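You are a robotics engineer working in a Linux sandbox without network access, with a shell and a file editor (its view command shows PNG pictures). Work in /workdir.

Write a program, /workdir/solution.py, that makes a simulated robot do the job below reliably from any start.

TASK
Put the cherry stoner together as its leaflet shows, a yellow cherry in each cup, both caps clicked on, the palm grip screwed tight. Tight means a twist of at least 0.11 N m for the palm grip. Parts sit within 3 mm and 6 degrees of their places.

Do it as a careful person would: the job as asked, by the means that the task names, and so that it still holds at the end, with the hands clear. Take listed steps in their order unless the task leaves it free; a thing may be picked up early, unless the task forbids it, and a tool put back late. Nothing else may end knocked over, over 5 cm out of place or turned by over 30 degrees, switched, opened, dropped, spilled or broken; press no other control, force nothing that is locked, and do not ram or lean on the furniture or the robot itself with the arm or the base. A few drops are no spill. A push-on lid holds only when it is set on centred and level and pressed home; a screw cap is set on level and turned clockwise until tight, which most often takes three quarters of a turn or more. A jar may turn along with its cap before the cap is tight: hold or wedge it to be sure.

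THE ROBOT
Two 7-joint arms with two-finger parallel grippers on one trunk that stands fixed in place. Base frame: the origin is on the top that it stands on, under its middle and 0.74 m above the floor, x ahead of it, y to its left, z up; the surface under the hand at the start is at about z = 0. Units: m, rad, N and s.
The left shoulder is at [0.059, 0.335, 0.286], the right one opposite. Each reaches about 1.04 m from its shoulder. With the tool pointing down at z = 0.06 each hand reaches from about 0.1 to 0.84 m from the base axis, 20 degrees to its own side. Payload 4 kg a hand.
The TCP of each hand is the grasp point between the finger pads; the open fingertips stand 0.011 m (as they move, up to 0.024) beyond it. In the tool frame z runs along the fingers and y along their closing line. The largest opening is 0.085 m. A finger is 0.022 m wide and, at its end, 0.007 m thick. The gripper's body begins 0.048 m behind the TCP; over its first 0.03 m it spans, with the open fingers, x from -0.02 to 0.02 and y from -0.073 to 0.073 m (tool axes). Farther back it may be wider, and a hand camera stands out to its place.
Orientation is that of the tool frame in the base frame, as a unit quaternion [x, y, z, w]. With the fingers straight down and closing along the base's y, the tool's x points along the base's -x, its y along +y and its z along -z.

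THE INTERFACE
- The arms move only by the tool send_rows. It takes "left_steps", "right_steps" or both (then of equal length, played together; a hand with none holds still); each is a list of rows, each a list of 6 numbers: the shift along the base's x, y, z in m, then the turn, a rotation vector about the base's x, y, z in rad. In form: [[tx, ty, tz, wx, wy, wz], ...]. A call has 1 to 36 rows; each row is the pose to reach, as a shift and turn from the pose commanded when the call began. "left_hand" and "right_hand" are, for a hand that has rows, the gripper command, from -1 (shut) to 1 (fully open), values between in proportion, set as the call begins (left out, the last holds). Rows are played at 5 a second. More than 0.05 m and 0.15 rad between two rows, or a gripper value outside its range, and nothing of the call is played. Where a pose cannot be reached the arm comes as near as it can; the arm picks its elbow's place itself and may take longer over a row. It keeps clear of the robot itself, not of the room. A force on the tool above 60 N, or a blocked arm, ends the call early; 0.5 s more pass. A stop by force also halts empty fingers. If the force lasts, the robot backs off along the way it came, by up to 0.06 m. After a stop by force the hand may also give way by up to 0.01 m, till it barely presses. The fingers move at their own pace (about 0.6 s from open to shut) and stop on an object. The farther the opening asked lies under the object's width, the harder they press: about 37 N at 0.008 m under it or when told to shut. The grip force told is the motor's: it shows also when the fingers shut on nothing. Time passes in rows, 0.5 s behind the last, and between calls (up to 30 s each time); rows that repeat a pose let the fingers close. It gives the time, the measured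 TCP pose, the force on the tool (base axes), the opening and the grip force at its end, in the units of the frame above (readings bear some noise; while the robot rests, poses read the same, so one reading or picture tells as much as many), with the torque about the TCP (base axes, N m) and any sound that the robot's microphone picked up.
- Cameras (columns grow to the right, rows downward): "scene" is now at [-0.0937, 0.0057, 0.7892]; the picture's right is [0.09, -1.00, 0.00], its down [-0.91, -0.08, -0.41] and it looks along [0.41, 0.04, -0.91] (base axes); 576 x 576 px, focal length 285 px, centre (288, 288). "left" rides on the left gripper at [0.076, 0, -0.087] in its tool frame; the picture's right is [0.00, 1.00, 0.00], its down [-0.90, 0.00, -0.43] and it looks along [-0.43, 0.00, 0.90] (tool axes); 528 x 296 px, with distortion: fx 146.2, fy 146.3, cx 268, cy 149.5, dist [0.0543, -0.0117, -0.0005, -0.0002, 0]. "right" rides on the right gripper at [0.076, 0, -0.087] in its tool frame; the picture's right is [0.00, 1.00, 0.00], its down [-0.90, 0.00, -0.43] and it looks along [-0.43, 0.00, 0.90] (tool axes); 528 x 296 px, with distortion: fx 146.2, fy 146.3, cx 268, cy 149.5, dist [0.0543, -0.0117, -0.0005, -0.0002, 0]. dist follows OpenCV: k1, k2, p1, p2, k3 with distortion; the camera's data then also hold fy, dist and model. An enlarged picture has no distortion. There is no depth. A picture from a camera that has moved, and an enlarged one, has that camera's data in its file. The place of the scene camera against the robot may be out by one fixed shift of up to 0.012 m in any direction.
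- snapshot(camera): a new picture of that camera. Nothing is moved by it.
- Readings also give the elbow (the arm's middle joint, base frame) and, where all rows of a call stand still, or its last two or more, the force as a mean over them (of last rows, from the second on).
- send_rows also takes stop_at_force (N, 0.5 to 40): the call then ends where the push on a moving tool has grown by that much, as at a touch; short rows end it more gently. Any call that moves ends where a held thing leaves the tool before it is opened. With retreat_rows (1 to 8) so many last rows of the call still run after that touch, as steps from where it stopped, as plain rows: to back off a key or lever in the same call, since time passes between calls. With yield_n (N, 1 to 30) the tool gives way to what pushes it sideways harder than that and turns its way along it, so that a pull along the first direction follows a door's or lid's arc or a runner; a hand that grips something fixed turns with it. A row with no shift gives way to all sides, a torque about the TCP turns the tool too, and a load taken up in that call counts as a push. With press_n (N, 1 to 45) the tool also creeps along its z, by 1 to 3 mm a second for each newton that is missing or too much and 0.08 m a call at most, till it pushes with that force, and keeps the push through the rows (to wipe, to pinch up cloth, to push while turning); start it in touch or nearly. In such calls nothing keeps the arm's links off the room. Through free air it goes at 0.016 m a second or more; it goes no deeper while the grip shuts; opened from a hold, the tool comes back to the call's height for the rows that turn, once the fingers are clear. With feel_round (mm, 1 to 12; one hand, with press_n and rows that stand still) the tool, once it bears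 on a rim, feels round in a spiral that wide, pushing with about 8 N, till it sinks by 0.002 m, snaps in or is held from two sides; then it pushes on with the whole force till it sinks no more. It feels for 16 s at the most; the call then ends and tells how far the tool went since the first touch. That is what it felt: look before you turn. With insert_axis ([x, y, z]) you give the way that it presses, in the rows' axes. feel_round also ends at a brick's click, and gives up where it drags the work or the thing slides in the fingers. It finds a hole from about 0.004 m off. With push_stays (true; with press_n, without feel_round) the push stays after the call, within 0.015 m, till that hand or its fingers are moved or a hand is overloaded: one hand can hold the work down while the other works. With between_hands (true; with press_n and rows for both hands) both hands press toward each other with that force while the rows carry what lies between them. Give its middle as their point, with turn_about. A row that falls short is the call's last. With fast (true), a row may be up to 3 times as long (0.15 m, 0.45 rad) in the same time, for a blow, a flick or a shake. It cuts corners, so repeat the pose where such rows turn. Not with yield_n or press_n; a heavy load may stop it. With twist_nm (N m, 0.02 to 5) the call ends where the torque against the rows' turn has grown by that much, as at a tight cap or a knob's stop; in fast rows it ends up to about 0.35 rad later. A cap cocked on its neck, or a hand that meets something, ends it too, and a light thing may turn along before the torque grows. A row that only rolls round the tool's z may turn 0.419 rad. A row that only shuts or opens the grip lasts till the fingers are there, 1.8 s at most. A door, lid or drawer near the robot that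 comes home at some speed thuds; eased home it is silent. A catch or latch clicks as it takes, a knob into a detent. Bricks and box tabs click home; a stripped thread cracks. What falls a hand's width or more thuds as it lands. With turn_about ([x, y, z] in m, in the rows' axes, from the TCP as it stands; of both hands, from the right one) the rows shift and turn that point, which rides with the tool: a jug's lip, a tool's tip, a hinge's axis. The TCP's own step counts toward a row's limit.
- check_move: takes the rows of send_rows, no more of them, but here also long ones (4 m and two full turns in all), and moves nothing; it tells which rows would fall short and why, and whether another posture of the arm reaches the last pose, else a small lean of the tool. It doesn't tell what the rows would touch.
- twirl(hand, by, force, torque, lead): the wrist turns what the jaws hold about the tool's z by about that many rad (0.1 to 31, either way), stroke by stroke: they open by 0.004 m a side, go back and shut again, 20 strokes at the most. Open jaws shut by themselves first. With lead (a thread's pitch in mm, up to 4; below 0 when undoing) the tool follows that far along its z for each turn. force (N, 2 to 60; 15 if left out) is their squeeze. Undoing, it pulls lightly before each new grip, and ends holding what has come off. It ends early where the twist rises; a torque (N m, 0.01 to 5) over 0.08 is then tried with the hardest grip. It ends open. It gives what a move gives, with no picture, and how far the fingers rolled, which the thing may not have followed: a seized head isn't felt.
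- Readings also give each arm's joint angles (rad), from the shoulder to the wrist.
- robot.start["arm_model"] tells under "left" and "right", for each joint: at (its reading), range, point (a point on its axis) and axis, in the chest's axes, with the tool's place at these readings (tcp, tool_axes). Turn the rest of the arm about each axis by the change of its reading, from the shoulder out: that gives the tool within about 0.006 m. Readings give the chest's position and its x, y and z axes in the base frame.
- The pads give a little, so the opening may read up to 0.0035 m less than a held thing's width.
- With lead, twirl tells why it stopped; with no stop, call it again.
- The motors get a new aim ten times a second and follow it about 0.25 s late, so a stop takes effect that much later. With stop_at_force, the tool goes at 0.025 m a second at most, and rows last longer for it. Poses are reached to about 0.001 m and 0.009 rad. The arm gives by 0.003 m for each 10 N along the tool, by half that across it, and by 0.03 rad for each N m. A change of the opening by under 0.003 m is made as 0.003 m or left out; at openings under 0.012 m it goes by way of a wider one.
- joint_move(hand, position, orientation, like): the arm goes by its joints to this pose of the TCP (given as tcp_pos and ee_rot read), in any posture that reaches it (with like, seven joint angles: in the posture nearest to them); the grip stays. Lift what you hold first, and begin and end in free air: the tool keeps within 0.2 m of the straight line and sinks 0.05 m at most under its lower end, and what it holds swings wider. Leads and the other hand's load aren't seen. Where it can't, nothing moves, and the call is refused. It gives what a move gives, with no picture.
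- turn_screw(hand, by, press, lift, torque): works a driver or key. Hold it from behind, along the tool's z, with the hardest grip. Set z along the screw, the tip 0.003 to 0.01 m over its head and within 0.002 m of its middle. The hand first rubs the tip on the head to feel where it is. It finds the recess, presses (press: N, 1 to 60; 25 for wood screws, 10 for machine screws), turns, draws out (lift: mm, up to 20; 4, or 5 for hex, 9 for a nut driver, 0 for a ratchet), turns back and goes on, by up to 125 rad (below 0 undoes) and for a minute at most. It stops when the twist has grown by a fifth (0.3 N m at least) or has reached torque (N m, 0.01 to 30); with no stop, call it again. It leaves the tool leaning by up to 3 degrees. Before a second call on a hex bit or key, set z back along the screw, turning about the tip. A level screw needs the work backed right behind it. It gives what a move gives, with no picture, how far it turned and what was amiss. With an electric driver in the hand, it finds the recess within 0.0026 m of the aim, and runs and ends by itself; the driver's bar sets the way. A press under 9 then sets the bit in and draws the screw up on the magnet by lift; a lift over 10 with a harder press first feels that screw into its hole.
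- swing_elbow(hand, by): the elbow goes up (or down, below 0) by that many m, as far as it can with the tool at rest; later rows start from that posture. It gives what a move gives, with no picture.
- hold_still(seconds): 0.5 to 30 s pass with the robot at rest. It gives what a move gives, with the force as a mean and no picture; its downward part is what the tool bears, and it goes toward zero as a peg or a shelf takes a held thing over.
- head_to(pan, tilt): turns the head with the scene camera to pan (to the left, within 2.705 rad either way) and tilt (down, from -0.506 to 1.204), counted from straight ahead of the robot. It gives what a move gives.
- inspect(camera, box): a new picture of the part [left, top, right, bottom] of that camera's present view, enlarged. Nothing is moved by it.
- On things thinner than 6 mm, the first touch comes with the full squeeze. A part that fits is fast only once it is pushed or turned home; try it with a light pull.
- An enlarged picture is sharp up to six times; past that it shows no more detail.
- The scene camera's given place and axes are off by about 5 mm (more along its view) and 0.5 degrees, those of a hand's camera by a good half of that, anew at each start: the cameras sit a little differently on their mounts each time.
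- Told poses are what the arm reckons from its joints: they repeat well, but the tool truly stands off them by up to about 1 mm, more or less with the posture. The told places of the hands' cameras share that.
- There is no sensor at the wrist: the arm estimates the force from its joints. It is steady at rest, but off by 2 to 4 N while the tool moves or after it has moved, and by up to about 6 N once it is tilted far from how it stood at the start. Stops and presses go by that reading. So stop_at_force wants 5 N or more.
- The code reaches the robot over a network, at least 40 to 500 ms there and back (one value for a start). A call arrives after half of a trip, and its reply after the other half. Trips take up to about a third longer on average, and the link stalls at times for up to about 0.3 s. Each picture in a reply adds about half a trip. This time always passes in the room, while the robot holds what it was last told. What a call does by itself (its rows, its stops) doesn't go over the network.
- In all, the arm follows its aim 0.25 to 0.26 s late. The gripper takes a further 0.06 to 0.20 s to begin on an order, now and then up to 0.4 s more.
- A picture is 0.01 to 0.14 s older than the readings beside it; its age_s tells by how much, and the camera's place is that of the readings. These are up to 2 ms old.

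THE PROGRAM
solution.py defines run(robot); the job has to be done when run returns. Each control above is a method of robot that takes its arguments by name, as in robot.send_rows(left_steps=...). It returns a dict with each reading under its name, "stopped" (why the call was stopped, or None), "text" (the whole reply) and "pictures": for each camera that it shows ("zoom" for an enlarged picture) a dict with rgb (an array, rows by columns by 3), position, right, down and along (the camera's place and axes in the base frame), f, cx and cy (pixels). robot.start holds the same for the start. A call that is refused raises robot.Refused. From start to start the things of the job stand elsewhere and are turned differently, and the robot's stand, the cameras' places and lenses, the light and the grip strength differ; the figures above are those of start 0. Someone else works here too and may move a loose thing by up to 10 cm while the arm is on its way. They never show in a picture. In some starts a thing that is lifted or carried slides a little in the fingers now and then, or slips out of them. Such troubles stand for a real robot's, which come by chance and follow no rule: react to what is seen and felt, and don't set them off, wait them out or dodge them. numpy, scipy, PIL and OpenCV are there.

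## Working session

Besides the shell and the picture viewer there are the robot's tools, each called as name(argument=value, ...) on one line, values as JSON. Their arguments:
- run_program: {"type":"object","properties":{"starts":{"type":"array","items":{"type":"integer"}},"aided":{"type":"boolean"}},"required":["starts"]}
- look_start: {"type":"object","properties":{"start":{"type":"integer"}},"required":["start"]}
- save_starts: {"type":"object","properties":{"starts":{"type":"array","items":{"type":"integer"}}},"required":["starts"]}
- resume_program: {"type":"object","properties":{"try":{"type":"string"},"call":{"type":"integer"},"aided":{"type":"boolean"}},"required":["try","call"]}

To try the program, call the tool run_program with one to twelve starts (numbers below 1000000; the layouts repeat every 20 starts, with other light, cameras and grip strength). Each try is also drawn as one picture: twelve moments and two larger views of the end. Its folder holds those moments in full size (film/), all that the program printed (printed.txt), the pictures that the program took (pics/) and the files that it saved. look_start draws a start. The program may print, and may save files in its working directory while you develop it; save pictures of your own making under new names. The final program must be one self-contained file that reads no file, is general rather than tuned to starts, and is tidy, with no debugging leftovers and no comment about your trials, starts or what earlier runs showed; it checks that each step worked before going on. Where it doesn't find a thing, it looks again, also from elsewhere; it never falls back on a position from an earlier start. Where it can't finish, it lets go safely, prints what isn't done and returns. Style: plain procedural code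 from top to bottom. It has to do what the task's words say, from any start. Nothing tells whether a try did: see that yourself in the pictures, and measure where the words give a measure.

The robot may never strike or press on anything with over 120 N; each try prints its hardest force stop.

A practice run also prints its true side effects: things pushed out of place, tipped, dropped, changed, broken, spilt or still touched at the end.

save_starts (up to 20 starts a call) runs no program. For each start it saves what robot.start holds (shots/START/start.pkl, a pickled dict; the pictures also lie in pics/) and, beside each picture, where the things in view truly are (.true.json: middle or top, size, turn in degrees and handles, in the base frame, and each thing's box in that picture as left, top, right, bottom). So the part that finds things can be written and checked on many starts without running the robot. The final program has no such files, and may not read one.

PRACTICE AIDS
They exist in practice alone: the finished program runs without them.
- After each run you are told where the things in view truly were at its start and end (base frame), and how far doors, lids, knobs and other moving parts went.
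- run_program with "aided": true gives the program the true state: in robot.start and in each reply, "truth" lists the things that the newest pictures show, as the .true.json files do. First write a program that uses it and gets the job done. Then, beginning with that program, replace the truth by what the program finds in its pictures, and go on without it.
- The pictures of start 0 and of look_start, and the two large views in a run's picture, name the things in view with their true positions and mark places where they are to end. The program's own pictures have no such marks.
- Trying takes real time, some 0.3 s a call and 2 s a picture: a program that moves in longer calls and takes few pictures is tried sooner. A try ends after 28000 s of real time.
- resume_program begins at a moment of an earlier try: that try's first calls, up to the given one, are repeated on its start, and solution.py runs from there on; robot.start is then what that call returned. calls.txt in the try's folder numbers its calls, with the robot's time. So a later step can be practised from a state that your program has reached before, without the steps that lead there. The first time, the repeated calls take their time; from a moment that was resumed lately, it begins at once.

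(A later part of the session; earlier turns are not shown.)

```bash
cd /workdir && cat src/40_finding.py src/60_looking.py
```

```text
# ---------------------------------------------------------------- finding things

def likeness(picture, look):
    """How much each pixel looks like a material, from 0 to 1."""
    if look != picture.look:
        light, red, yellow = cv2.split(picture.tints)
        colour = 1 + (red + 0.5 * yellow) / float(picture.wood[1] + 0.5 * picture.wood[2])
        grey = ramp(colour, 0.85, 0.3)
        hue = red - 0.45 * yellow
        scarlet = ramp(hue, 0.3, 0.9)
        if look == "red":
            image = scarlet
        elif look == "grey":
            image = grey * ramp(light, -1.2, -0.7)
        elif look == "white":
            image = grey * ramp(light, -0.4, 0.25)
        elif look == "black":
            image = np.maximum(ramp(light, -0.45, -1.2) * (1 - scarlet), grey * ramp(light, 0.2, -0.6))
        elif look == "fruit":
            image = ramp(light + 2.9 * red + 0.8 * yellow, 0.15, 0.65) * (1 - scarlet)
        elif look == "wire":
            green = np.ascontiguousarray(picture.rgb[..., 1])
            fine = np.abs(np.log((green + 12.0) / (cv2.medianBlur(green, 9) + 12.0)))
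            image = ramp(cv2.blur(np.minimum(fine, 0.3), (5, 5)), 0.04, 0.13) * ramp(cv2.blur(colour, (5, 5)), 1.1, 0.8)
            image = cv2.morphologyEx(image, cv2.MORPH_OPEN, np.ones((5, 5), np.uint8))
        elif look == "beech":
            image = ramp(cv2.blur(hue, (3, 3)), -0.02, 0.06) * ramp(hue, 0.2, 0.12) * (1 - grey)
        else:
            image = np.maximum(ramp(np.abs(hue), 0.15, 0.25), ramp(colour, 1.3, 1.5))
            image = np.maximum(image, ramp(light, -0.9, -1.2))
        picture.look, picture.likeness = look, image.astype(np.float32)
    return picture.likeness


def agreed(pictures, look, area, height):
    """The likeness over a level patch, averaged over the pictures that see it."""
    total = sum(from_above(picture, likeness(picture, look) * picture.clear, area, height) for picture in pictures)
    return total / (0.2 + sum(from_above(picture, picture.clear, area, height) for picture in pictures))


def template(faces, step):
    """A filter that answers to these faces, seen from above, standing out from their surroundings."""
    half = int(np.linalg.norm(np.vstack(faces)[:, :2], axis=1).max() / step) + 6
    mask = np.zeros((2 * half + 1, 2 * half + 1), np.uint8)
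    for face in faces:
        corners = (16 * (face[:, 1::-1] / step + half)).round().astype(np.int32)
        cv2.fillConvexPoly(mask, cv2.convexHull(corners), 1, shift=4)
    gaps = cv2.distanceTransform(1 - mask, cv2.DIST_L2, 3)
    margin = (gaps > 1.5) & (gaps < 4.5)
    return (mask / mask.sum() - 1.4 * margin / margin.sum()).astype(np.float32)


def propose(seen, pictures, area):
    """Likely poses of a thing within a patch of the table, each with its score."""
    levels = {}
    for face in seen.faces:
        face = apply(seen.rest, face)
        for offset in (-0.02, 0, 0.02) if np.ptp(face[:, 2]) > 0.05 else (0,):
            levels.setdefault(round(face[:, 2].mean() + offset, 3), []).append(face)
    steps = int(seen.turns * max(8, np.abs(seen.faces[0]).max() / 0.0025))
    best, choice = np.zeros(area.shape, np.float32), np.zeros(area.shape + (2,))
    for floor in seen.floors:
        maps = {height: agreed(pictures, seen.look, area, floor + height) for height in levels}
        for yaw in np.linspace(0, seen.turns * np.pi, max(steps, 1), endpoint=False):
            score = np.mean([cv2.filter2D(maps[height], -1,
                                          template([apply(turn(z=yaw), face) for face in faces], area.step))
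                             for height, faces in levels.items()], axis=0)
            choice[score > best] = floor, yaw
            best = np.maximum(best, score)
    return [(best[i, j], flat_pose(*area.low + area.step * np.array([i, j]), *choice[i, j]) @ seen.rest)
            for i, j in np.argwhere((best == ndimage.maximum_filter(best, 9)) & (best > 0.08))]


def rim(picture, piece, spacing):
    """Points along the outline that a convex piece shows in a picture, and the way outward at each."""
    eye = camera_pose(picture)
    order = cv2.convexHull(project(picture, piece).astype(np.float32), returnPoints=False)[:, 0]
    corners = piece[np.r_[order, order[0]]]
    sides = np.diff(corners, axis=0)
    lengths = np.linalg.norm(np.cross(sides, unit(corners[1:] - eye[:3, 3])), axis=1) + 1e-9
    ends = np.cumsum(lengths)
    steps = np.arange(spacing / 2, ends[-1], spacing)
    side = np.searchsorted(ends, steps)
    points = corners[side + 1] - sides[side] * ((ends[side] - steps) / lengths[side])[:, None]
    normals = unit(np.cross(sides[side], points - eye[:3, 3]))
    return points, normals * np.sign((normals * (points - piece.mean(0))).sum(1, keepdims=True))


def sample(picture, image, points):
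    pixels = np.clip(project(picture, points), -1e4, 1e4).astype(np.float32)
    return cv2.remap(image, pixels, None, cv2.INTER_LINEAR)


def marked(picture, mask, points):
    return sample(picture, mask.view(np.uint8), points[None])[0] > 0


def edges(picture, seen, pose, frame, spread, reach):
    """Looks across a thing's expected outline for the true one, as far as its pose leaves room for.

    Gives a row for each point of the outline: how it moves outward with shifts and turns about the
    frame, how far out the edge lies, the edge's strength, and its distance from the camera.
    """
    eye = camera_pose(picture)
    rims = []
    for index, piece in enumerate(seen.faces + seen.holes):
        piece = apply(pose, piece)
        if apply(inverse(eye), piece)[:, 2].min() > 0.005:
            points, normals = rim(picture, piece, 0.002)
            rims.append(np.hstack([points, normals if index < len(seen.faces) else -normals]))
    rims = np.vstack(rims + [np.zeros((1, 6))])
    rims = rims[marked(picture, picture.clear, rims[:, :3])]
    if len(seen.faces) > 1 and len(rims):
        whole = paint(picture, [apply(pose, face) for face in seen.faces])
        rims = rims[~marked(picture, whole, rims[:, :3] + 0.002 * rims[:, 3:])]
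    if len(rims) < 4:
        return np.zeros((0, 9))
    points, normals = rims[:, :3], rims[:, 3:]
    slopes = np.hstack([normals @ frame[:3, :3], np.cross(points - frame[:3, 3], normals) @ frame[:3, :3]])
    ranges = np.linalg.norm(points - eye[:3, 3], axis=1, keepdims=True)
    reach = np.minimum(reach, 0.0018 + 2 * np.linalg.norm(slopes * spread, axis=1, keepdims=True))
    offsets = np.linspace(-1, 1, 25) * reach
    stride = np.maximum(1.2 * ranges / picture.f, reach / 12)
    inner, outer = (points[:, None] + normals[:, None] * (offsets + way * stride)[..., None] for way in (-1, 1))
    strength = np.linalg.norm(sample(picture, picture.tints, inner) - sample(picture, picture.tints, outer), axis=2)
    strength = 0.3 * np.tanh(strength / 0.3)
    image = likeness(picture, seen.look)
    strength += np.maximum(sample(picture, image, inner) - sample(picture, image, outer), -0.1)
    strength *= np.exp(-0.5 * (offsets / reach)**2) * (sample(picture, picture.clear.view(np.uint8), outer) > 0)
    top = strength.max(1, keepdims=True)
    peak = np.take_along_axis(offsets, strength.argmax(1)[:, None], 1)
    weights = np.maximum(strength - 0.6 * top, 1e-9) * (np.abs(offsets - peak) < reach / 3)
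    return np.column_stack([slopes, (weights * offsets).sum(1) / weights.sum(1), np.maximum(top, 0), ranges])


def fit(seen, pose, pictures, frame, spread, reaches=(0.006, 0.004, 0.003, 0.002, 0.002)):
    """Shifts and turns a pose about a frame until the thing's outline lies on the edges in the pictures.

    The spread tells how far it may be off along and about each axis of the frame. Also tells how
    well the outline then matches, from 0 to 1.
    """
    prior = np.diag(np.r_[np.maximum(spread, 1e-6), 0.0005]**-2)
    values = np.zeros(7)
    start = inverse(frame) @ pose
    for reach in reaches:
        found = [edges(picture, seen, pose, frame, spread, reach) for picture in pictures]
        rows = np.vstack(found + [np.zeros((0, 9))])
        slopes, (offsets, strengths, ranges) = np.column_stack([rows[:, :6], np.ones(len(rows))]), rows[:, 6:].T
        wanted = offsets + slopes[:, :6] @ values[:6]
        trust = ramp(strengths, 0.05, 0.4) / (5 * (0.0003 + 0.0007 * ranges)**2)
        for _ in range(4):
            weights = trust / (1 + ((wanted - slopes @ values) / (reach / 4))**2)
            values = np.linalg.solve(slopes.T * weights @ slopes + prior, slopes.T * weights @ wanted)
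        pose = frame @ shift(*values[:3]) @ turn(*values[3:6]) @ start
    if not len(rows):
        return pose, 0.0
    hits = (np.abs(wanted - slopes @ values) < 0.001) * ramp(strengths, 0.15, 0.5)
    eyes = np.repeat([picture.told[:3, 3] for picture in pictures], [len(part) for part in found], axis=0)
    views = np.unique(eyes.round(2), axis=0, return_inverse=True)[1].ravel()
    shares = np.bincount(views, hits) / (np.bincount(views) + 8)
    return pose, (np.sort(shares)[-3:].mean() + hits.sum() / (len(hits) + 8)) / 2


def boxes_round(pieces):
    """The middles and half sizes of the boxes round these pieces."""
    lows, highs = np.array([(piece.min(0), piece.max(0)) for piece in pieces]).transpose(1, 0, 2)
    return (lows + highs) / 2, (highs - lows) / 2


def least_gap(boxes, points):
    """How near the points come to the boxes; below 0 inside."""
    excess = np.abs(points.T[:, None] - boxes[0].T[..., None]) - boxes[1].T[..., None]
    deepest = excess.max(0).min()
    return deepest if deepest < 0 else np.sqrt((np.maximum(excess, 0)**2).sum(0).min())


def resting_as(seen, pose):
    """A thing on the table; its step is set once it is mounted, and it is fast once it needs no more work."""
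    return SimpleNamespace(kind=seen.kind, seen=seen, pose=pose, step=None, fast=False)


def middle(thing):
    return apply(thing.pose, SOLIDS[thing.kind][0].mean(0))


def taken(points, things):
    """Whether any of these points lies within one of the things, or among the clutter."""
    return (any(least_gap(boxes_round(SOLIDS[thing.kind]), apply(inverse(thing.pose), points)) < 0
                for thing in things)
            or np.any(np.linalg.norm(S.clutter - points.mean(0)[:2], axis=1) < 0.012))


def core(kind, pose):
    """Points well inside a thing."""
    piece = apply(pose, SOLIDS[kind][0])
    return np.vstack([piece.mean(0), 0.4 * piece.mean(0) + 0.6 * piece])


def floor_under(place, known):
    """The height of the flat top that lies under a point."""
    tops = [apply(thing.pose, SOLIDS[thing.kind][0])[:, 2].max() for thing in known
            if thing.kind in ("base", "plate", "cherry holder", "spring holder")
            and least_gap(boxes_round(SOLIDS[thing.kind][:1]), apply(inverse(thing.pose), [place]) * [1, 1, 0]) < 0.001]
    return max([top for top in tops if top < place[2]], default=0.0)


def pin_down(seen, pose, pictures, known):
    """A thing with its pose refined from a rough one, and with how well it matches the pictures."""
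    thing = resting_as(seen, pose)
    pictures = [picture for picture in pictures
                if marked(picture, picture.clear, apply(pose, SKINS[seen.kind][::5])).any()]
    spin = (seen.turns > 0) * (0.3 if seen.kind in FASTENED else 0.1)
    tilt = 0.03 * (seen.kind in ("plate", "bar"))
    thing.pose, thing.match = fit(seen, pose, pictures, shift(*middle(thing)), [0.005] * 3 + [tilt, tilt, spin])
    upright = thing.pose @ inverse(seen.rest)
    floor = floor_under(middle(thing), known)
    level = flat_pose(*upright[:2, 3], floor, yaw_of(upright)) @ seen.rest
    corners = SOLIDS[seen.kind][0]
    if not tilt or np.abs(apply(level, corners) - apply(thing.pose, corners)).max() < 0.004:
        sink = 0.002 * (seen.kind == "cherry" and floor > 0)
        thing.pose, thing.match = fit(seen, level, pictures, shift(*middle(thing)), [0.005, 0.005, sink, 0, 0, spin],
                                      (0.004, 0.002, 0.002))
    return thing


def bore_evidence(pose, pictures):
    """How well a cap's pose agrees with the dark bore showing at its open end, and not at the other."""
    evidence, weight = 0.0, 0.3
    for picture, (z, sign) in itertools.product(pictures, ((0, 1), (19, -1))):
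        points = apply(pose, np.vstack([ring(1.5, z, count=8), ring(7, z, count=8)]))
        facing = sign * unit(points[0] - picture.told[:3, 3]) @ pose[:3, 2]
        if facing > 0.3 and marked(picture, picture.clear, points).all():
            redness = sample(picture, picture.tints, points[None])[0] @ [1, 1, 0]
            evidence += facing * sign * (ramp(redness[8:].mean() - redness[:8].mean(), 0.1, 0.5) - 0.5)
            weight += facing
    return evidence / weight


def guesses(kind, count, pictures, area, known):
    """The likeliest ways in which a kind of thing rests, as score, sight and pose.

    A stubby part is sought as a blob, and then tried in all of its resting poses.
    """
    def likeliest(seen):
        proposals = sorted(propose(seen, pictures, area), key=lambda proposal: -proposal[0])
        return itertools.islice((pair for pair in proposals if not taken(core(kind, pair[1]), known)), count)

    sights = [seen for seen in SIGHTS if seen.kind == kind]
    if kind not in FASTENED:
        return [(score, seen, pose) for seen in sights for score, pose in likeliest(seen)]
    blob = sight(kind, sights[0].look, 0, [ball(sights[0].pinch[0] / 2 - 1)], floors=RAISED)
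    return [(score, seen, pose @ turn(z=yaw) @ seen.rest) for score, pose in likeliest(blob)
            for seen in sights for yaw in np.arange(8 if seen.turns else 1) * np.pi / 4]


def search(kind, count, pictures, area, known):
    """Up to so many things of a kind that the pictures show within a patch, besides the known ones."""
    candidates = []
    for score, seen, pose in guesses(kind, count + 4, pictures, area, known):
        thing = pin_down(seen, pose, pictures, known)
        if kind in FASTENED and thing.match > 0.5:
            thing = pin_down(seen, thing.pose, pictures, known)
        thing.merit = thing.match + score + (0.5 * bore_evidence(thing.pose, pictures) if kind == "cap" else 0)
        candidates.append(thing)
    found = []
    for thing in sorted(candidates, key=lambda thing: -thing.merit):
        if thing.merit > thing.seen.least and len(found) < count and not taken(core(kind, thing.pose), known + found):
            found.append(thing)
    return found


def find_clutter(pictures, area, known):
    """Spots where something else stands that is tall and not of wood."""
    pictures = without(pictures, known)
    solid = np.min([agreed(pictures, "gaudy", area, height) for height in (0.02, 0.045, 0.07)], axis=0)
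    solid = ndimage.binary_dilation(ndimage.binary_erosion(solid > 0.7, iterations=4), iterations=9)
    return np.argwhere(solid[::5, ::5]) * 5 * area.step + area.low


# ---------------------------------------------------------------- looking the table over

# Places of view for the left hand, mirrored for the right: x, y from the base, z, yaw and lean in degrees.
VIEWPOINTS = [(0.46, 0.36, 0.31, 0, 15), (0.42, 0.25, 0.24, 90, 0), (0.41, 0.17, 0.24, 180, 0),
              (0.42, 0.2, 0.31, 235, -12)]
MORE_VIEWPOINTS = [(0.33, 0.14, 0.24, 200, -10), (0.38, 0.36, 0.26, 170, -15), (0.44, 0.2, 0.3, 40, 10),
                   (0.42, 0.15, 0.3, -30, 10)]

# How far a thing may be off, along and about its axes.
ON_THE_TABLE = (0.003, 0.003, 0.0012, 0, 0, 0.03)
IN_THE_AIR = (0.003, 0.003, 0.0015, 0, 0.005, 0.03)


def home(hand):
    return tool_pose([0.445, SIDE[hand] * 0.6, 0.33], SIDE[hand] * 2.0)


def move_both(goals):
    play({hand: trace(hand, [S.aim[hand], goals(hand)]) + [goals(hand)] for hand in HANDS}, gap=0.085)


def clear_the_view():
    if S.busy_hand:
        with suppress(Setback):
            go_home(S.busy_hand)
    move_both(lambda hand: raised(S.aim[hand], max(0, 0.32 - S.aim[hand][2, 3])))
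    move_both(home)
    for hand in HANDS:
        if distance(tool(hand), home(hand)) > 0.01 or np.abs(joints(hand) - postures(hand, home(hand)))[3:].max() > 0.6:
            jump(hand, home(hand))
    S.busy_hand = None


def scene_view():
    tile = block((-190, 190), (-190, 190), (0,))
    return [picture for x, y in itertools.product((0.17, 0.52), (-0.48, -0.16, 0.16, 0.48))
            for picture in photograph("scene", tile + [x, y, 0])]


def hand_views(viewpoints, centre):
    views = []
    for x, y, z, yaw, lean in viewpoints:
        move_both(lambda hand: tool_pose([x, centre + SIDE[hand] * y, z], SIDE[hand] * np.radians(yaw), np.radians(lean)))
        views += [[enlarge(hand, [u, v, u + 212, v + 119]) for u in (64, 260) for v in (0, 100)] for hand in HANDS]
    return views


def find_base(pictures, area, mounted):
    """The base, where it was or else wherever it is now; a setback without it."""
    if mounted:
        with suppress(Setback):
            confirm(S.base, without(pictures, mounted))
            return
    bases = search("base", 1, pictures, area, [])
    if not bases:
        raise Setback("the base cannot be found")
    S.base = bases[0]
    yaw = S.base_yaw + (yaw_of(S.base.pose) - S.base_yaw + np.pi / 2) % np.pi - np.pi / 2
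    S.base.pose, S.base_yaw = flat_pose(*S.base.pose[:2, 3], 0, yaw), yaw


def take_stock(pictures, area, mounted):
    """Finds everything on the table, and checks the mounted parts that no long part covers."""
    S.clutter = np.zeros((0, 2))
    find_base(pictures, area, mounted)
    for thing in mounted:
        thing.pose = S.base.pose @ thing.step.seat
    S.things = [S.base]
    for thing in mounted:
        above = [other for other in mounted if other.pose[2, 3] > thing.pose[2, 3]]
        covered = above and any(other.kind in LONG for other in above + [thing])
        if thing.kind in FASTENED or covered or in_place(thing, without(pictures, above)):
            S.things.append(thing)
    for kind in ("tray", "plate", "leaflet", "bar", "cherry holder", "spring holder", "bar holder",
                 "palm grip", "cap", "cherry", "spring"):
        if kind == "cherry holder":
            S.clutter = find_clutter(pictures, area, S.things)
        bars = [bar for bar in loose("bar") if bar.seen.upright]
        if kind == "bar holder" and bars:
            S.things.append(SimpleNamespace(kind="hidden bar holder", step=None,
                                            pose=flat_pose(*bars[0].pose[:2, 3], 0, yaw_of(bars[0].pose))))
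        elif shortfall(kind):
            S.things += search(kind, shortfall(kind), pictures, area, S.things)
    for step in open_steps():
        thing = resting_as(UPRIGHT[step.kind], S.base.pose @ step.seat)
        if shortfall(step.kind) and step.kind == S.last_kind and in_place(thing, pictures):
            count_as_mounted(thing, step)


def count_as_mounted(thing, step):
    thing.seen, thing.pose, thing.step = UPRIGHT[thing.kind], S.base.pose @ step.seat, step
    thing.fast = thing.fast or thing.kind not in FASTENED
    if not any(other is thing for other in S.things):
        S.things.append(thing)


def open_steps():
    return [step for step in STEPS if not any(thing.step is step for thing in S.things)]


def shortfall(kind):
    return PARTS.get(kind, 1) - sum(thing.kind == kind for thing in S.things)


def loose(*kinds):
    return [thing for thing in S.things if thing.kind in (kinds or PARTS) and not thing.step]


def survey():
    """Looks the whole table over with all cameras, and from more places while a part is missing."""
    mounted = [thing for thing in S.things if thing.step]
    clear_the_view()
    views = [scene_view()]
    S.clutter = np.zeros((0, 2))
    bases = search("base", 1, views[0], grid([0.1, -0.45], np.array([0.65, 0.45]), 0.002), [])
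    centre = np.clip(bases[0].pose[1, 3], -0.2, 0.2) if bases else 0.0
    for viewpoints in (VIEWPOINTS, MORE_VIEWPOINTS):
        views += hand_views(viewpoints, centre)
        clear_the_view()
        if not S.calibrated:
            calibrate(views, grid([0.03, centre - 0.55], np.array([0.66, centre + 0.55]), 0.001))
            S.calibrated = True
        take_stock(sum(views, []), grid([-0.04, centre - 0.6], np.array([0.76, centre + 0.56]), 0.002), mounted)
        if not any(shortfall(kind) for kind in PARTS):
            break


def close_ups(kind, pose, cameras):
    """Pictures of the place where a thing should be; two from a hand's camera if the thing is long."""
    corners = np.vstack(SOLIDS[kind])
    (x0, y0, z0), (x1, y1, z1) = 1000 * corners.min(0) - 12, 1000 * corners.max(0) + 12
    pictures = []
    for camera in cameras:
        for span in ((x0, 10), (-10, x1)) if x1 > 90 and camera != "scene" else ((x0, x1),):
            pictures += photograph(camera, apply(pose, block(span, (y0, y1), (z0, z1))))
    return pictures


def confirm(thing, pictures, spread=ON_THE_TABLE):
    """Refines where a thing is; a setback if it is not there any more."""
    frame = thing.pose @ inverse(thing.seen.rest)
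    frame[:3, 3] = middle(thing)
    pose, match = fit(thing.seen, thing.pose, pictures, frame, spread * np.r_[[1] * 5, thing.seen.turns > 0])
    if match < 0.3 or distance(pose, thing.pose) > 0.007:
        raise Setback(f"the {thing.kind} is not where it was")
    thing.pose = raised(pose, thing.pose[2, 3] - pose[2, 3]) if spread is ON_THE_TABLE else pose


def sight_base(camera):
    """The base's pose as a camera sees it from where it is; a setback if the base is not in its place."""
    base = copy.copy(S.base)
    covering = [thing for thing in S.things if thing.step] + [load.thing for load in S.load.values() if load]
    confirm(base, without(close_ups("base", base.pose, [camera]), covering), (0.0015, 0.0015, 0, 0, 0, 0.03))
    return base.pose


def displacement(kind, first, second):
    """How far apart two poses of a thing are, at its farthest corner."""
    corners = SOLIDS[kind][0]
    return np.linalg.norm(apply(first, corners) - apply(second, corners), axis=1).max()


def in_place(thing, pictures):
    """Whether the pictures show a part in the seat where it is thought to be."""
    pose, match = fit(thing.seen, thing.pose, pictures, thing.pose, [0.0015] * 3 + [0] * 3)
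    return match > 0.3 and distance(pose, thing.pose) < 0.0045
```

```bash
cd /workdir && cat src/50_planning.py dev/hooks.py dev/dropflow.py build.sh
```

```text
# ---------------------------------------------------------------- planning

HOVER = 0.07
ROOMY = 0.02
ROBOT_SKIN = skin(TRUNK + [rod(66, (0, 700)) + [*shoulder_place(hand), 0] for hand in HANDS], 0.014)
NO_POINTS = np.zeros((0, 3))


def obstacles(but=None):
    """Points on everything that stands on the table, but for one thing."""
    points = [apply(thing.pose, SKINS[thing.kind]) for thing in S.things if thing is not but]
    points += [np.column_stack([S.clutter, np.full(len(S.clutter), height)]) for height in (0.02, 0.06, 0.1, 0.13)]
    return np.vstack(points + [ROBOT_SKIN])


def gripper_skin(pose, gap):
    return apply(pose, skin(gripper_blocks(gap), 0.008))


def clearance(pieces, poses, points, floor=-1.0, enough=ROOMY):
    """The least gap between the points and pieces that move through the poses, up to what is enough.

    The search ends as soon as the gap falls below the floor.
    """
    boxes = boxes_round(pieces)
    centre, half = boxes_round([np.vstack(pieces)])
    least = enough
    for pose in poses:
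        local = (points - pose[:3, 3]) @ pose[:3, :3]
        for axis in (2, 0, 1):
            local = local[np.abs(local[:, axis] - centre[0, axis]) < half[0, axis] + least]
        if len(local):
            least = min(least, least_gap(boxes, local))
        if least < floor:
            break
    return least


def within(points, places, reach):
    """The points that lie over the patch of table round these places."""
    low, high = np.min(places, axis=0)[:2] - reach, np.max(places, axis=0)[:2] + reach
    return points[((points[:, :2] > low) & (points[:, :2] < high)).all(1)]


def lowest(pieces, pose):
    return apply(pose, np.vstack(pieces))[:, 2].min()


def backed_off(pose, by):
    return pose @ shift(z=-by)


def raised(pose, by):
    return shift(z=by) @ pose


def awkwardness(hand, poses):
    """Strain on the joints, with a price on working close by the shoulder or far across."""
    poses = np.asarray(poses)
    wrists = poses[..., :2, 3] - WRIST_TO_TCP * poses[..., :2, 2]
    return (strain(hand, poses) + ramp(np.linalg.norm(wrists - shoulder_place(hand), axis=-1), 0.33, 0.15)
            + 0.6 * ramp(SIDE[hand] * wrists[..., 1], 0.1, -0.5))


def route(hand, start, goal, gap, points, load=None):
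    """The stops of the lowest roomy way that goes straight up, across and straight down; None without one.

    The load is the kind of thing in the hand and its pose in the tool frame.
    """
    points = points[points[:, 2] > 0.07 - ROOMY]
    bodies = [(gripper_blocks(gap), np.eye(4))] + ([(SOLIDS[load[0]], load[1])] if load else [])
    best, best_gap = None, 0.0005
    for detour, height in itertools.product((0, 1, 2), np.arange(0.1, 0.37, 0.015)):
        stops = [raised(pose, max(0, height - pose[2, 3])) for pose in (start, goal)]
        if detour:
            via = stops[detour - 1].copy()
            via[:3, 3] = (stops[0][:3, 3] + stops[1][:3, 3]) / 2 + [0.04, 0, 0]
            stops.insert(1, via)
        poses = trace(hand, stops)
        poses = [pose for pair in zip(stops[:1] + poses, poses) for pose in glide(hand, *pair, fine=3)] + stops[:1]
        if (min(lowest(pieces, pose @ hold) for pieces, hold in bodies for pose in poses) < 0.07
                or any(np.isinf(strain(hand, stop)) for stop in stops if stop[2, 3] < height + 0.001)):
            continue
        least = min(clearance(pieces, [pose @ hold for pose in poses], points, best_gap) for pieces, hold in bodies)
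        if least > best_gap:
            best, best_gap = stops, least + 0.001
        if best_gap > ROOMY:
            break
    return best


def ways_to_hold(seen):
    """Grasps of a resting thing, cheapest first, each with the tool's pose in the frame that it rests in."""
    width, height, beyond = np.array(seen.pinch[:3]) / 1000
    leans = (0, 12, -12, 24, -24, 35, -35, 45, -45) + (() if seen.upright or seen.kind in LONG else (55, 65))
    openings = ((0, 0.018, 0), (0.4, 0.009, 0), (1.2, 0.009, 0.0028), (1.2, 0.009, -0.0028))
    ways = []
    for along, lean, flip in itertools.product(seen.pinch[3], leans, (0,) if seen.upright else (0, np.pi)):
        pose = tool_pose([along / 1000, 0, height], flip, np.radians(lean)) @ shift(z=beyond - tip_depth(width))
        pose = raised(pose, max(0, 0.002 - lowest(gripper_blocks(width), pose)))
        hold = inverse(pose) @ seen.rest
        if seen.kind == "cherry":
            hold = shift(*apply(hold, [0, 0, height])) @ turn(y=np.pi) @ shift(z=-height)
        cost = abs(lean) / 40 + abs(abs(along) - abs(seen.pinch[3][0])) / (30 if seen.turns else 6)
        ways += [SimpleNamespace(cost=cost + price, pose=pose @ shift(y=aside), hold=hold, width=width,
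                                 gap=width + spare, lean=lean, style=(along, lean, flip))
                 for price, spare, aside in openings]
    return sorted(ways, key=lambda way: way.cost)


def spins(seen):
    """The turns about the vertical that leave a resting thing as it is."""
    return np.array([turn(z=yaw) for yaw in np.linspace(0, 2 * np.pi, (24, 2, 1)[seen.turns], endpoint=False)])


def cheapest_pose(hand, poses, prices, gap, points, limit):
    """Of tool poses for taking or leaving a thing, the best one and its cost, if that is below the limit.

    What lies under the fingertips only has to be missed; for all else, a narrow gap has its price.
    """
    costs = prices + awkwardness(hand, np.array([poses, backed_off(poses, HOVER)])).max(0)
    costs += 2 * ramp(poses[:, 2, 2], -0.7, -0.4)
    pieces, best = gripper_blocks(gap), None
    costs[(poses[:, 2, 2] > -0.4) | ((poses[:, 2, :3] @ np.vstack(pieces).T).min(1) + poses[:, 2, 3] < 0.001)] = np.inf
    for pose in S.shunned[hand]:
        costs += 1.5 * (np.abs(poses - pose) < [0.4, 0.4, 0.4, 0.02]).all((1, 2))
    for index in np.argsort(costs):
        if costs[index] >= limit:
            break
        pose = poses[index]
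        near = within(points, [pose[:3, 3], apply(pose, [0, 0, -0.4])], 0.13)
        under = near[:, 2] < lowest(pieces, pose) - 0.001
        least = clearance(pieces, [backed_off(pose, by) for by in (0, 0.02, 0.045, HOVER)], near[~under], 0.0, 0.009)
        cost = costs[index] + ((0.009 - least) / 0.0045)**2
        if least > 0 and cost < limit:
            best, limit = pose, cost
    return best, limit


def best_plan(things, targets, prices=0.0, hands=HANDS, straight=False, beside=NO_POINTS):
    """The cheapest way to take one of these things and leave it at one of the target poses, or None.

    A straight grasp does not lean; the points beside are in the way only while the thing is taken.
    """
    best, limit = None, 8.0
    for thing, hand in sorted(itertools.product(things, hands),
                              key=lambda pair: awkwardness(pair[1], tool_pose(middle(pair[0]), SIDE[pair[1]] * 2.0))):
        points = obstacles(but=thing)
        around = np.vstack([points, beside])
        resting = thing.pose @ inverse(thing.seen.rest) @ spins(thing.seen)
        placings = {}
        for way in ways_to_hold(thing.seen):
            cost = way.cost + 0.1 * (hand != S.busy_hand)
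            if cost >= limit or straight and way.lean:
                continue
            pick, cost = cheapest_pose(hand, resting @ way.pose, cost, way.gap, around, limit)
            if pick is None:
                continue
            if way.style not in placings:
                places = np.array(targets) @ inverse(way.hold)
                placings[way.style] = cheapest_pose(hand, places, prices + 0.15 * (1 - places[:, 0, 0]),
                                                    way.width + 0.009, points, limit)
            place, price = placings[way.style]
            if place is not None and cost + price < limit:
                limit = cost + price - 0.05
                best = SimpleNamespace(thing=thing, hand=hand, way=way, cost=cost + price, place=place,
                                       grasp=inverse(thing.pose) @ pick, offer=None)
        if limit < 0.7:
            break
    return best


def plan_handover(bar, targets):
    """A plan for one hand to take over a lying bar upright, with the other hand's plan to offer it."""
    plans = []
    for giver in HANDS:
        slant = turn(z=np.pi * (giver == "right")) @ turn(x=np.pi / 4) @ shift(z=-0.036)
        meetings = np.array([shift(*place) @ slant
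                             for place in itertools.product((0.3, 0.34, 0.38), (-0.04, 0, 0.04), (0.24, 0.28, 0.32))])
        prices = np.min([awkwardness(OTHER[giver], backed_off(meetings @ tool_pose([0, 0, 0.05], yaw), HOVER))
                         for yaw in (0, np.pi)], axis=0)
        offer = best_plan([bar], meetings, prices, [giver], straight=True)
        if offer:
            offered = resting_as(UPRIGHT["bar"], offer.place @ offer.way.hold)
            plan = best_plan([offered], targets, 0.0, [OTHER[giver]], True, gripper_skin(offer.place, offer.way.gap))
            if plan:
                plan.thing, plan.offer, plan.cost = bar, offer, plan.cost + offer.cost
                plans.append(plan)
    return min(plans, key=lambda plan: plan.cost, default=None)


def plan_mounting(parts, step):
    """The best plan to bring one of these parts to a step's seat, or None."""
    targets = S.base.pose @ step.seat @ spins(UPRIGHT[step.kind])
    if step.kind == "bar" and not parts[0].seen.upright:
        return plan_handover(parts[0], targets)
    return best_plan(parts, targets, straight=step.kind == "palm grip")


def free_spots(thing, seen):
    """Level frames with room around them in which a thing can rest as in the sight, each with a price, best first."""
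    if seen is UPRIGHT["bar"]:
        return [(0.0, raised(holder.pose, 0.01)) for holder in S.things if "bar holder" in holder.kind]
    area = grid([0.12, S.base.pose[1, 3] - 0.38], np.array([0.62, S.base.pose[1, 3] + 0.38]), 0.004)
    cells = ((obstacles(but=thing)[:, :2] - area.low) / area.step).round().astype(int)
    free = np.ones(area.shape, bool)
    free[tuple(cells[((cells >= 0) & (cells < area.shape)).all(1)].T)] = False
    room = ndimage.distance_transform_edt(np.pad(free, 1))[1:-1, 1:-1] * area.step
    outline = apply(seen.rest, SKINS[thing.kind])[::7]
    cells = np.repeat(np.argwhere(room[::4, ::4] > 0.02) * 4, 12 * seen.turns if thing.kind in LONG else 1, axis=0)
    spots = []
    for index, cell in enumerate(cells):
        place, spin = area.low + area.step * cell, turn(z=index * 7 * np.pi / 12)
        spare = ndimage.map_coordinates(room, (apply(spin, outline)[:, :2] / area.step + cell).T, order=0).min()
        if spare > 0.012:
            nearest = min(np.linalg.norm(place - shoulder_place(hand)) for hand in HANDS)
            price = (2 * ramp(spare, 0.045, 0.012) + np.linalg.norm(place - thing.pose[:2, 3])
                     + 20 * max(0, 0.3 - nearest) + 5 * max(0, 0.22 - place[0]))
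            spots.append((price, shift(*place) @ spin))
    return sorted(spots, key=lambda spot: spot[0])[:400]


def with_spins(seen, spots, rest):
    """The poses and prices of a thing that rests on these spots, in all the turns that make no difference to it."""
    poses = np.vstack([frame @ spins(seen) @ rest for _, frame in spots])
    return poses, np.repeat([price for price, _ in spots], len(spins(seen)))


def overturned(part):
    """Whether a part has to be stood up on the table before it can be mounted."""
    return part.kind in FASTENED and not part.seen.upright


def righted(seen):
    """The sight that comes next on the way to standing upright."""
    return UPRIGHT[seen.kind] if seen.rest[2, 2] > -0.5 else LYING[seen.kind]


def release_pose(first, second):
    """The pose in which a part is let go to change from one sight to another; onto its side it topples a little."""
    if second is first or second.upright:
        return second.rest
    height = second.pinch[1] / 1000
    return shift(z=height + 0.001) @ turn(y=0.13) @ shift(z=-height) @ second.rest


def leads_on(seen, frame, step):
    """A plan to mount or to right the part for a step, were it resting on a spot as in the sight; or None."""
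    part = resting_as(seen, frame @ seen.rest)
    if overturned(part):
        return best_plan([part], frame @ spins(UPRIGHT[part.kind]) @ release_pose(seen, righted(seen)))
    return plan_mounting([part], step)


def plan_moving(thing, seen, step):
    """The best plan to leave a thing on a free spot, resting as in the sight; None without one."""
    spots = free_spots(thing, seen)
    if thing.kind == step.kind:
        onward = ((price, frame, leads_on(seen, frame, step)) for price, frame in spots[::5])
        spots = list(itertools.islice(((price + plan.cost / 2, frame) for price, frame, plan in onward if plan), 30))
    return spots and best_plan([thing], *with_spins(seen, spots[:60], release_pose(thing.seen, seen)))


# ================================================================ dev hooks
import builtins, pickle, time, traceback, functools, os
np.set_printoptions(precision=4, suppress=True, linewidth=200)
LOG = open('log.txt', 'w')
D = SimpleNamespace(n=0, pics=0, last=None, aided=False)
def log(*a):
    builtins.print('[%d %.0f]' % (D.n, S.reading.get('clock', 0)), *a, file=LOG, flush=True)
def mm(p): return np.round(np.asarray(p) * 1000, 1).tolist()
def six(M): return mm(M[:3, 3]) + np.round(np.degrees(Rotation.from_matrix(M[:3, :3]).as_rotvec()), 1).tolist()
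def swivel(hand):
    m = np.array([1, SIDE[hand], 1]); T = tool(hand)
    span = (T[:3, 3] - WRIST_TO_TCP * T[:3, 2]) * m - SHOULDER; a = unit(span); o = unit(np.cross(UP, a))
    e = np.array(S.reading[hand + '_elbow']) * m - SHOULDER
    return np.arctan2(e @ o, e @ np.cross(a, o))
def print(*a):
    log('PRINT', *a); builtins.print(*a)
NAMES = {'stone tray': 'tray', 'cup plate': 'plate', 'yellow cherry': 'cherry', 'return spring': 'spring', 'punch bar': 'bar', 'post cap': 'cap', 'palm grip': 'palm grip', 'stoner base': 'base'}
def truth(kind, pose, cams=('scene',)):
    if not (D.aided and TRUTH_SHOTS): return ''
    c = apply(pose, boxes_round([np.vstack(SOLIDS[kind])])[0][0])
    for cam in cams:
        L = [t for t in _command('snapshot', camera=cam).get('truth', []) if NAMES.get(t['name']) == kind]; D.n += 1
        if L:
            t = min(L, key=lambda t: np.linalg.norm(c - t['centre']))
            if np.linalg.norm(c - t['centre']) < 0.05:
                return 'TRUE-belief %s tilt %s dyaw %.1f' % (mm(np.array(t['centre']) - c), t['tilt'], (t['yaw'] - np.degrees(yaw_of(pose)) + 90) % 180 - 90)
    return 'no truth'
_command = command
def command(name, **k):
    r = _command(name, **k); D.n += 1
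    if name == 'inspect': D.pics += 1
    elif name == 'send_rows':
        for h in HANDS:
            if h + '_steps' in k:
                extra = {q: v for q, v in k.items() if not q.endswith('_steps') and not q.startswith(OTHER[h])}
                odd = {q: v for q, v in r.items() if not q.startswith(('left_', 'right_', 'chest', 'head', 'left joints', 'right joints')) and q not in ('text', 'truth', 'pictures', 'clock') and v}
                odd = {q[:40]: (v[:12] + '..' + v[v.find(':'):][:32] if q == 'stopped' else str(v)[:80]) for q, v in odd.items()}
                log('   rows', h, len(k[h + '_steps']), ' '.join('%s=%s' % (q.replace('stop_at_force', 'stop').replace(h + '_', ''), round(v, 2) if isinstance(v, float) else v) for q, v in extra.items()), '->', mm(tool(h)[:3, 3]), 'gap %.1f' % (1000 * opening(h)), 'F', np.round(r[h + '_contact_force'], 1).tolist(), ('sw %.2f' % swivel(h)) if not -0.1 < swivel(h) < 0.7 else '', odd or '')
    elif name != 'snapshot':
        log('   ', name, {q: v for q, v in k.items() if not q.endswith('_steps')}, {q: v for q, v in r.items() if not q.startswith(('left_', 'right_', 'chest', 'head', 'left joints', 'right joints')) and q not in ('text', 'truth', 'pictures', 'clock') and v})
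    return r
_fit = fit
def fit(seen, pose, pictures, *a, **k):
    out = _fit(seen, pose, pictures, *a, **k); D.last = (seen.kind, pose, out[0], out[1], len(pictures), pictures, seen); return out
def fit_text():
    kind, a, b, match, n, pictures, seen = D.last; c = SOLIDS[kind][0].mean(0)
    if KEEP:
        pickle.dump(dict(kind=kind, seen=[k for k, x in enumerate(SIGHTS) if x is seen][0], before=a, after=b, match=match, mount=S.mount, tools={h: tool(h) for h in HANDS},
                         pictures=[dict(camera=p.camera, rgb=cv2.imencode('.png', p.rgb)[1], told=p.told, f=p.f, centre=p.centre, clear=np.packbits(p.clear), wood=p.wood) for p in pictures]), open('fit%04d.pkl' % D.n, 'wb'))
    return '%s match %.2f moved %s turned %s (%d pics to #%d)' % (kind, match, mm(apply(b, c) - apply(a, c)), np.round(np.degrees(rotation_between(a, b)), 1).tolist(), n, D.pics)
def wrap(name, before=None, after=None):
    inner = globals().get(name)
    if inner is None: return
    def outer(*a, **k):
        if before: before(*a, **k)
        t = time.process_time()
        try:
            out = inner(*a, **k)
        except Setback as e:
            if after and D.last and name in FITTERS: log(' ', name, 'FAILED', fit_text())
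            raise
        D.dt = time.process_time() - t
        if after: after(out, *a, **k)
        return out
    globals()[name] = outer
FITTERS = ('confirm', 'look_at_load', 'in_place', 'grip')
def clear_last(*a, **k): D.last = None
wrap('confirm', clear_last, lambda out, thing, *a, **k: log('  confirm', fit_text()))
wrap('in_place', clear_last, lambda out, thing, *a, **k: log('  in_place', out, fit_text()))
wrap('look_at_load', clear_last, lambda out, hand, *a, **k: log('  load', 'SLID' if out else '', fit_text() if D.last else 'cherry match', truth(S.load[hand].thing.kind, S.load[hand].thing.pose, (hand, 'scene'))))
wrap('grip', clear_last, lambda out, plan: D.last and log('  grip', fit_text()))
wrap('calibrate', None, lambda out, *a: log('calibrate', out, '%.1fs' % D.dt))
wrap('take_stock', None, lambda out, *a: log('stock missing', [k for k in PARTS if shortfall(k)], 'mounted', sum(bool(t.step) for t in S.things), '%.1fs' % D.dt, 'clutter', len(S.clutter), [(t.kind, [int(v) for v in mm(t.pose[:3, 3])], round(float(getattr(t, 'merit', 0)), 2)) for t in S.things if not t.step]))
wrap('take', lambda p: log(' plan', p.thing.kind, p.hand, 'cost %.2f' % p.cost, p.way.style, 'gap', mm(p.way.gap), 'from', mm(p.thing.pose[:3, 3]), 'to', mm(p.place[:3, 3])))
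wrap('take_over', lambda p: log(' HANDOVER', p.hand, 'cost %.2f' % p.cost, p.way.style))
wrap('fasten', lambda t: (save_state(), log('FASTEN', t.kind)))
wrap('feel', lambda h, g: log('  feel to', mm(g[:3, 3])))
if 0: wrap('best_plan', None, lambda p, things, *a, **k: log(' plan', things[0].kind, '%.1fs' % D.dt, p and (p.hand, 'cost %.2f' % p.cost, p.way.style, 'gap', mm(p.way.gap), 'from', mm(p.thing.pose[:3, 3]), 'to', mm(p.target[:3, 3]))))
def save_state(*a):
    st = {k: v for k, v in vars(S).items() if k not in ('robot', 'reading', 'lens')}
    st['lens'] = {c: {q: (np.zeros(np.shape(v), np.uint8) if q == 'rgb' else v) for q, v in L.items()} for c, L in S.lens.items()}
    st['lens'] = {c: dict(L, rgb=np.broadcast_to(0, L['rgb'].shape).shape) for c, L in st['lens'].items()}
    pickle.dump((st, STEPS, SIGHTS), open('state%04d.pkl' % D.n, 'wb'))
wrap('work_on', lambda step: (save_state(), log('WORK', step.kind, mm(step.seat[:3, 3]))))
class Stop(BaseException): pass
def _stop(*a, **k):
    D.setbacks = getattr(D, 'setbacks', 0) + 1
    if D.setbacks >= STOP: raise Stop()
wrap('free_hands', _stop)
_run = run
def run(robot):
    D.aided = 'truth' in robot.start
    global begin, survey
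    if RESUME:
        st, steps, sights = pickle.load(open(RESUME, 'rb')); D.n = int(RESUME[-8:-4])
        for L in st['lens'].values(): L['rgb'] = np.zeros(L['rgb'], np.uint8)
        ident = lambda L, x: [k for k, y in enumerate(L) if y is x][0]
        for t in st['things']:
            if t.step: t.step = STEPS[ident(steps, t.step)]
            if hasattr(t, 'seen'): t.seen = [x for x in SIGHTS if x.kind == t.kind and np.abs(x.rest - t.seen.rest).max() < 0.01][0]
        real_survey = survey
        def begin(robot):
            vars(S).update(st); S.robot, S.reading = robot, robot.start
        def survey(*a, **k):
            global survey
            survey = real_survey
            return []
    try:
        (globals().get('experiment') or _run)(robot)
    except Stop: log('STOP')
    except Exception:
        log(traceback.format_exc()); builtins.print('CRASH', traceback.format_exc()[-600:])
    if D.aided or 1:
        try: log('FINAL', [(NAMES[t['name']], t['centre'], t['tilt']) for t in _command('snapshot', camera='scene').get('truth', []) if t['name'] in NAMES])
        except Exception: pass
    log('END cpu %.0f' % time.process_time(), 'pics', D.pics)

_insert = insert
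DROPPED = {}
def insert(hand, step, spin, base):
    if DROPPED.get(step.kind, 0) < {'cap': 2, 'palm grip': 2}.get(step.kind, 0):
        DROPPED[step.kind] = DROPPED.get(step.kind, 0) + 1
        a = S.aim[hand]; b = raised(a, 0.05); move(hand, b)
        d = unit((S.base.pose[:3, 3] - b[:3, 3]) * [1, 1, 0])
        log('TESTDROP', step.kind)
        play({hand: trace(hand, [b, shift(*d * 0.05) @ raised(b, 0.05)])}, gap=S.load[hand].width + 0.012)
        set_gap(hand, 0)
        check_grip(hand)
    _insert(hand, step, spin, base)
#!/bin/sh
# usage: build.sh final | build.sh dev [TRUTH=0/1] [KEEP=0/1] [RESUME=path] [EXTRA=file]
cd /workdir
cat src/*.py > solution.py
if [ "$1" != final ]; then
  shift; TRUTH=0; KEEP=1; RESUME=; EXTRA=; STOP=1
  for a in "$@"; do eval "$a"; done
  printf '\nTRUTH_SHOTS = %s; KEEP = %s; RESUME = "%s"; STOP = %s\n' $TRUTH $KEEP "$RESUME" $STOP >> solution.py
  cat dev/hooks.py >> solution.py
  [ -n "$EXTRA" ] && cat $EXTRA >> solution.py
fi
python3 -m py_compile solution.py && wc -l solution.py
```

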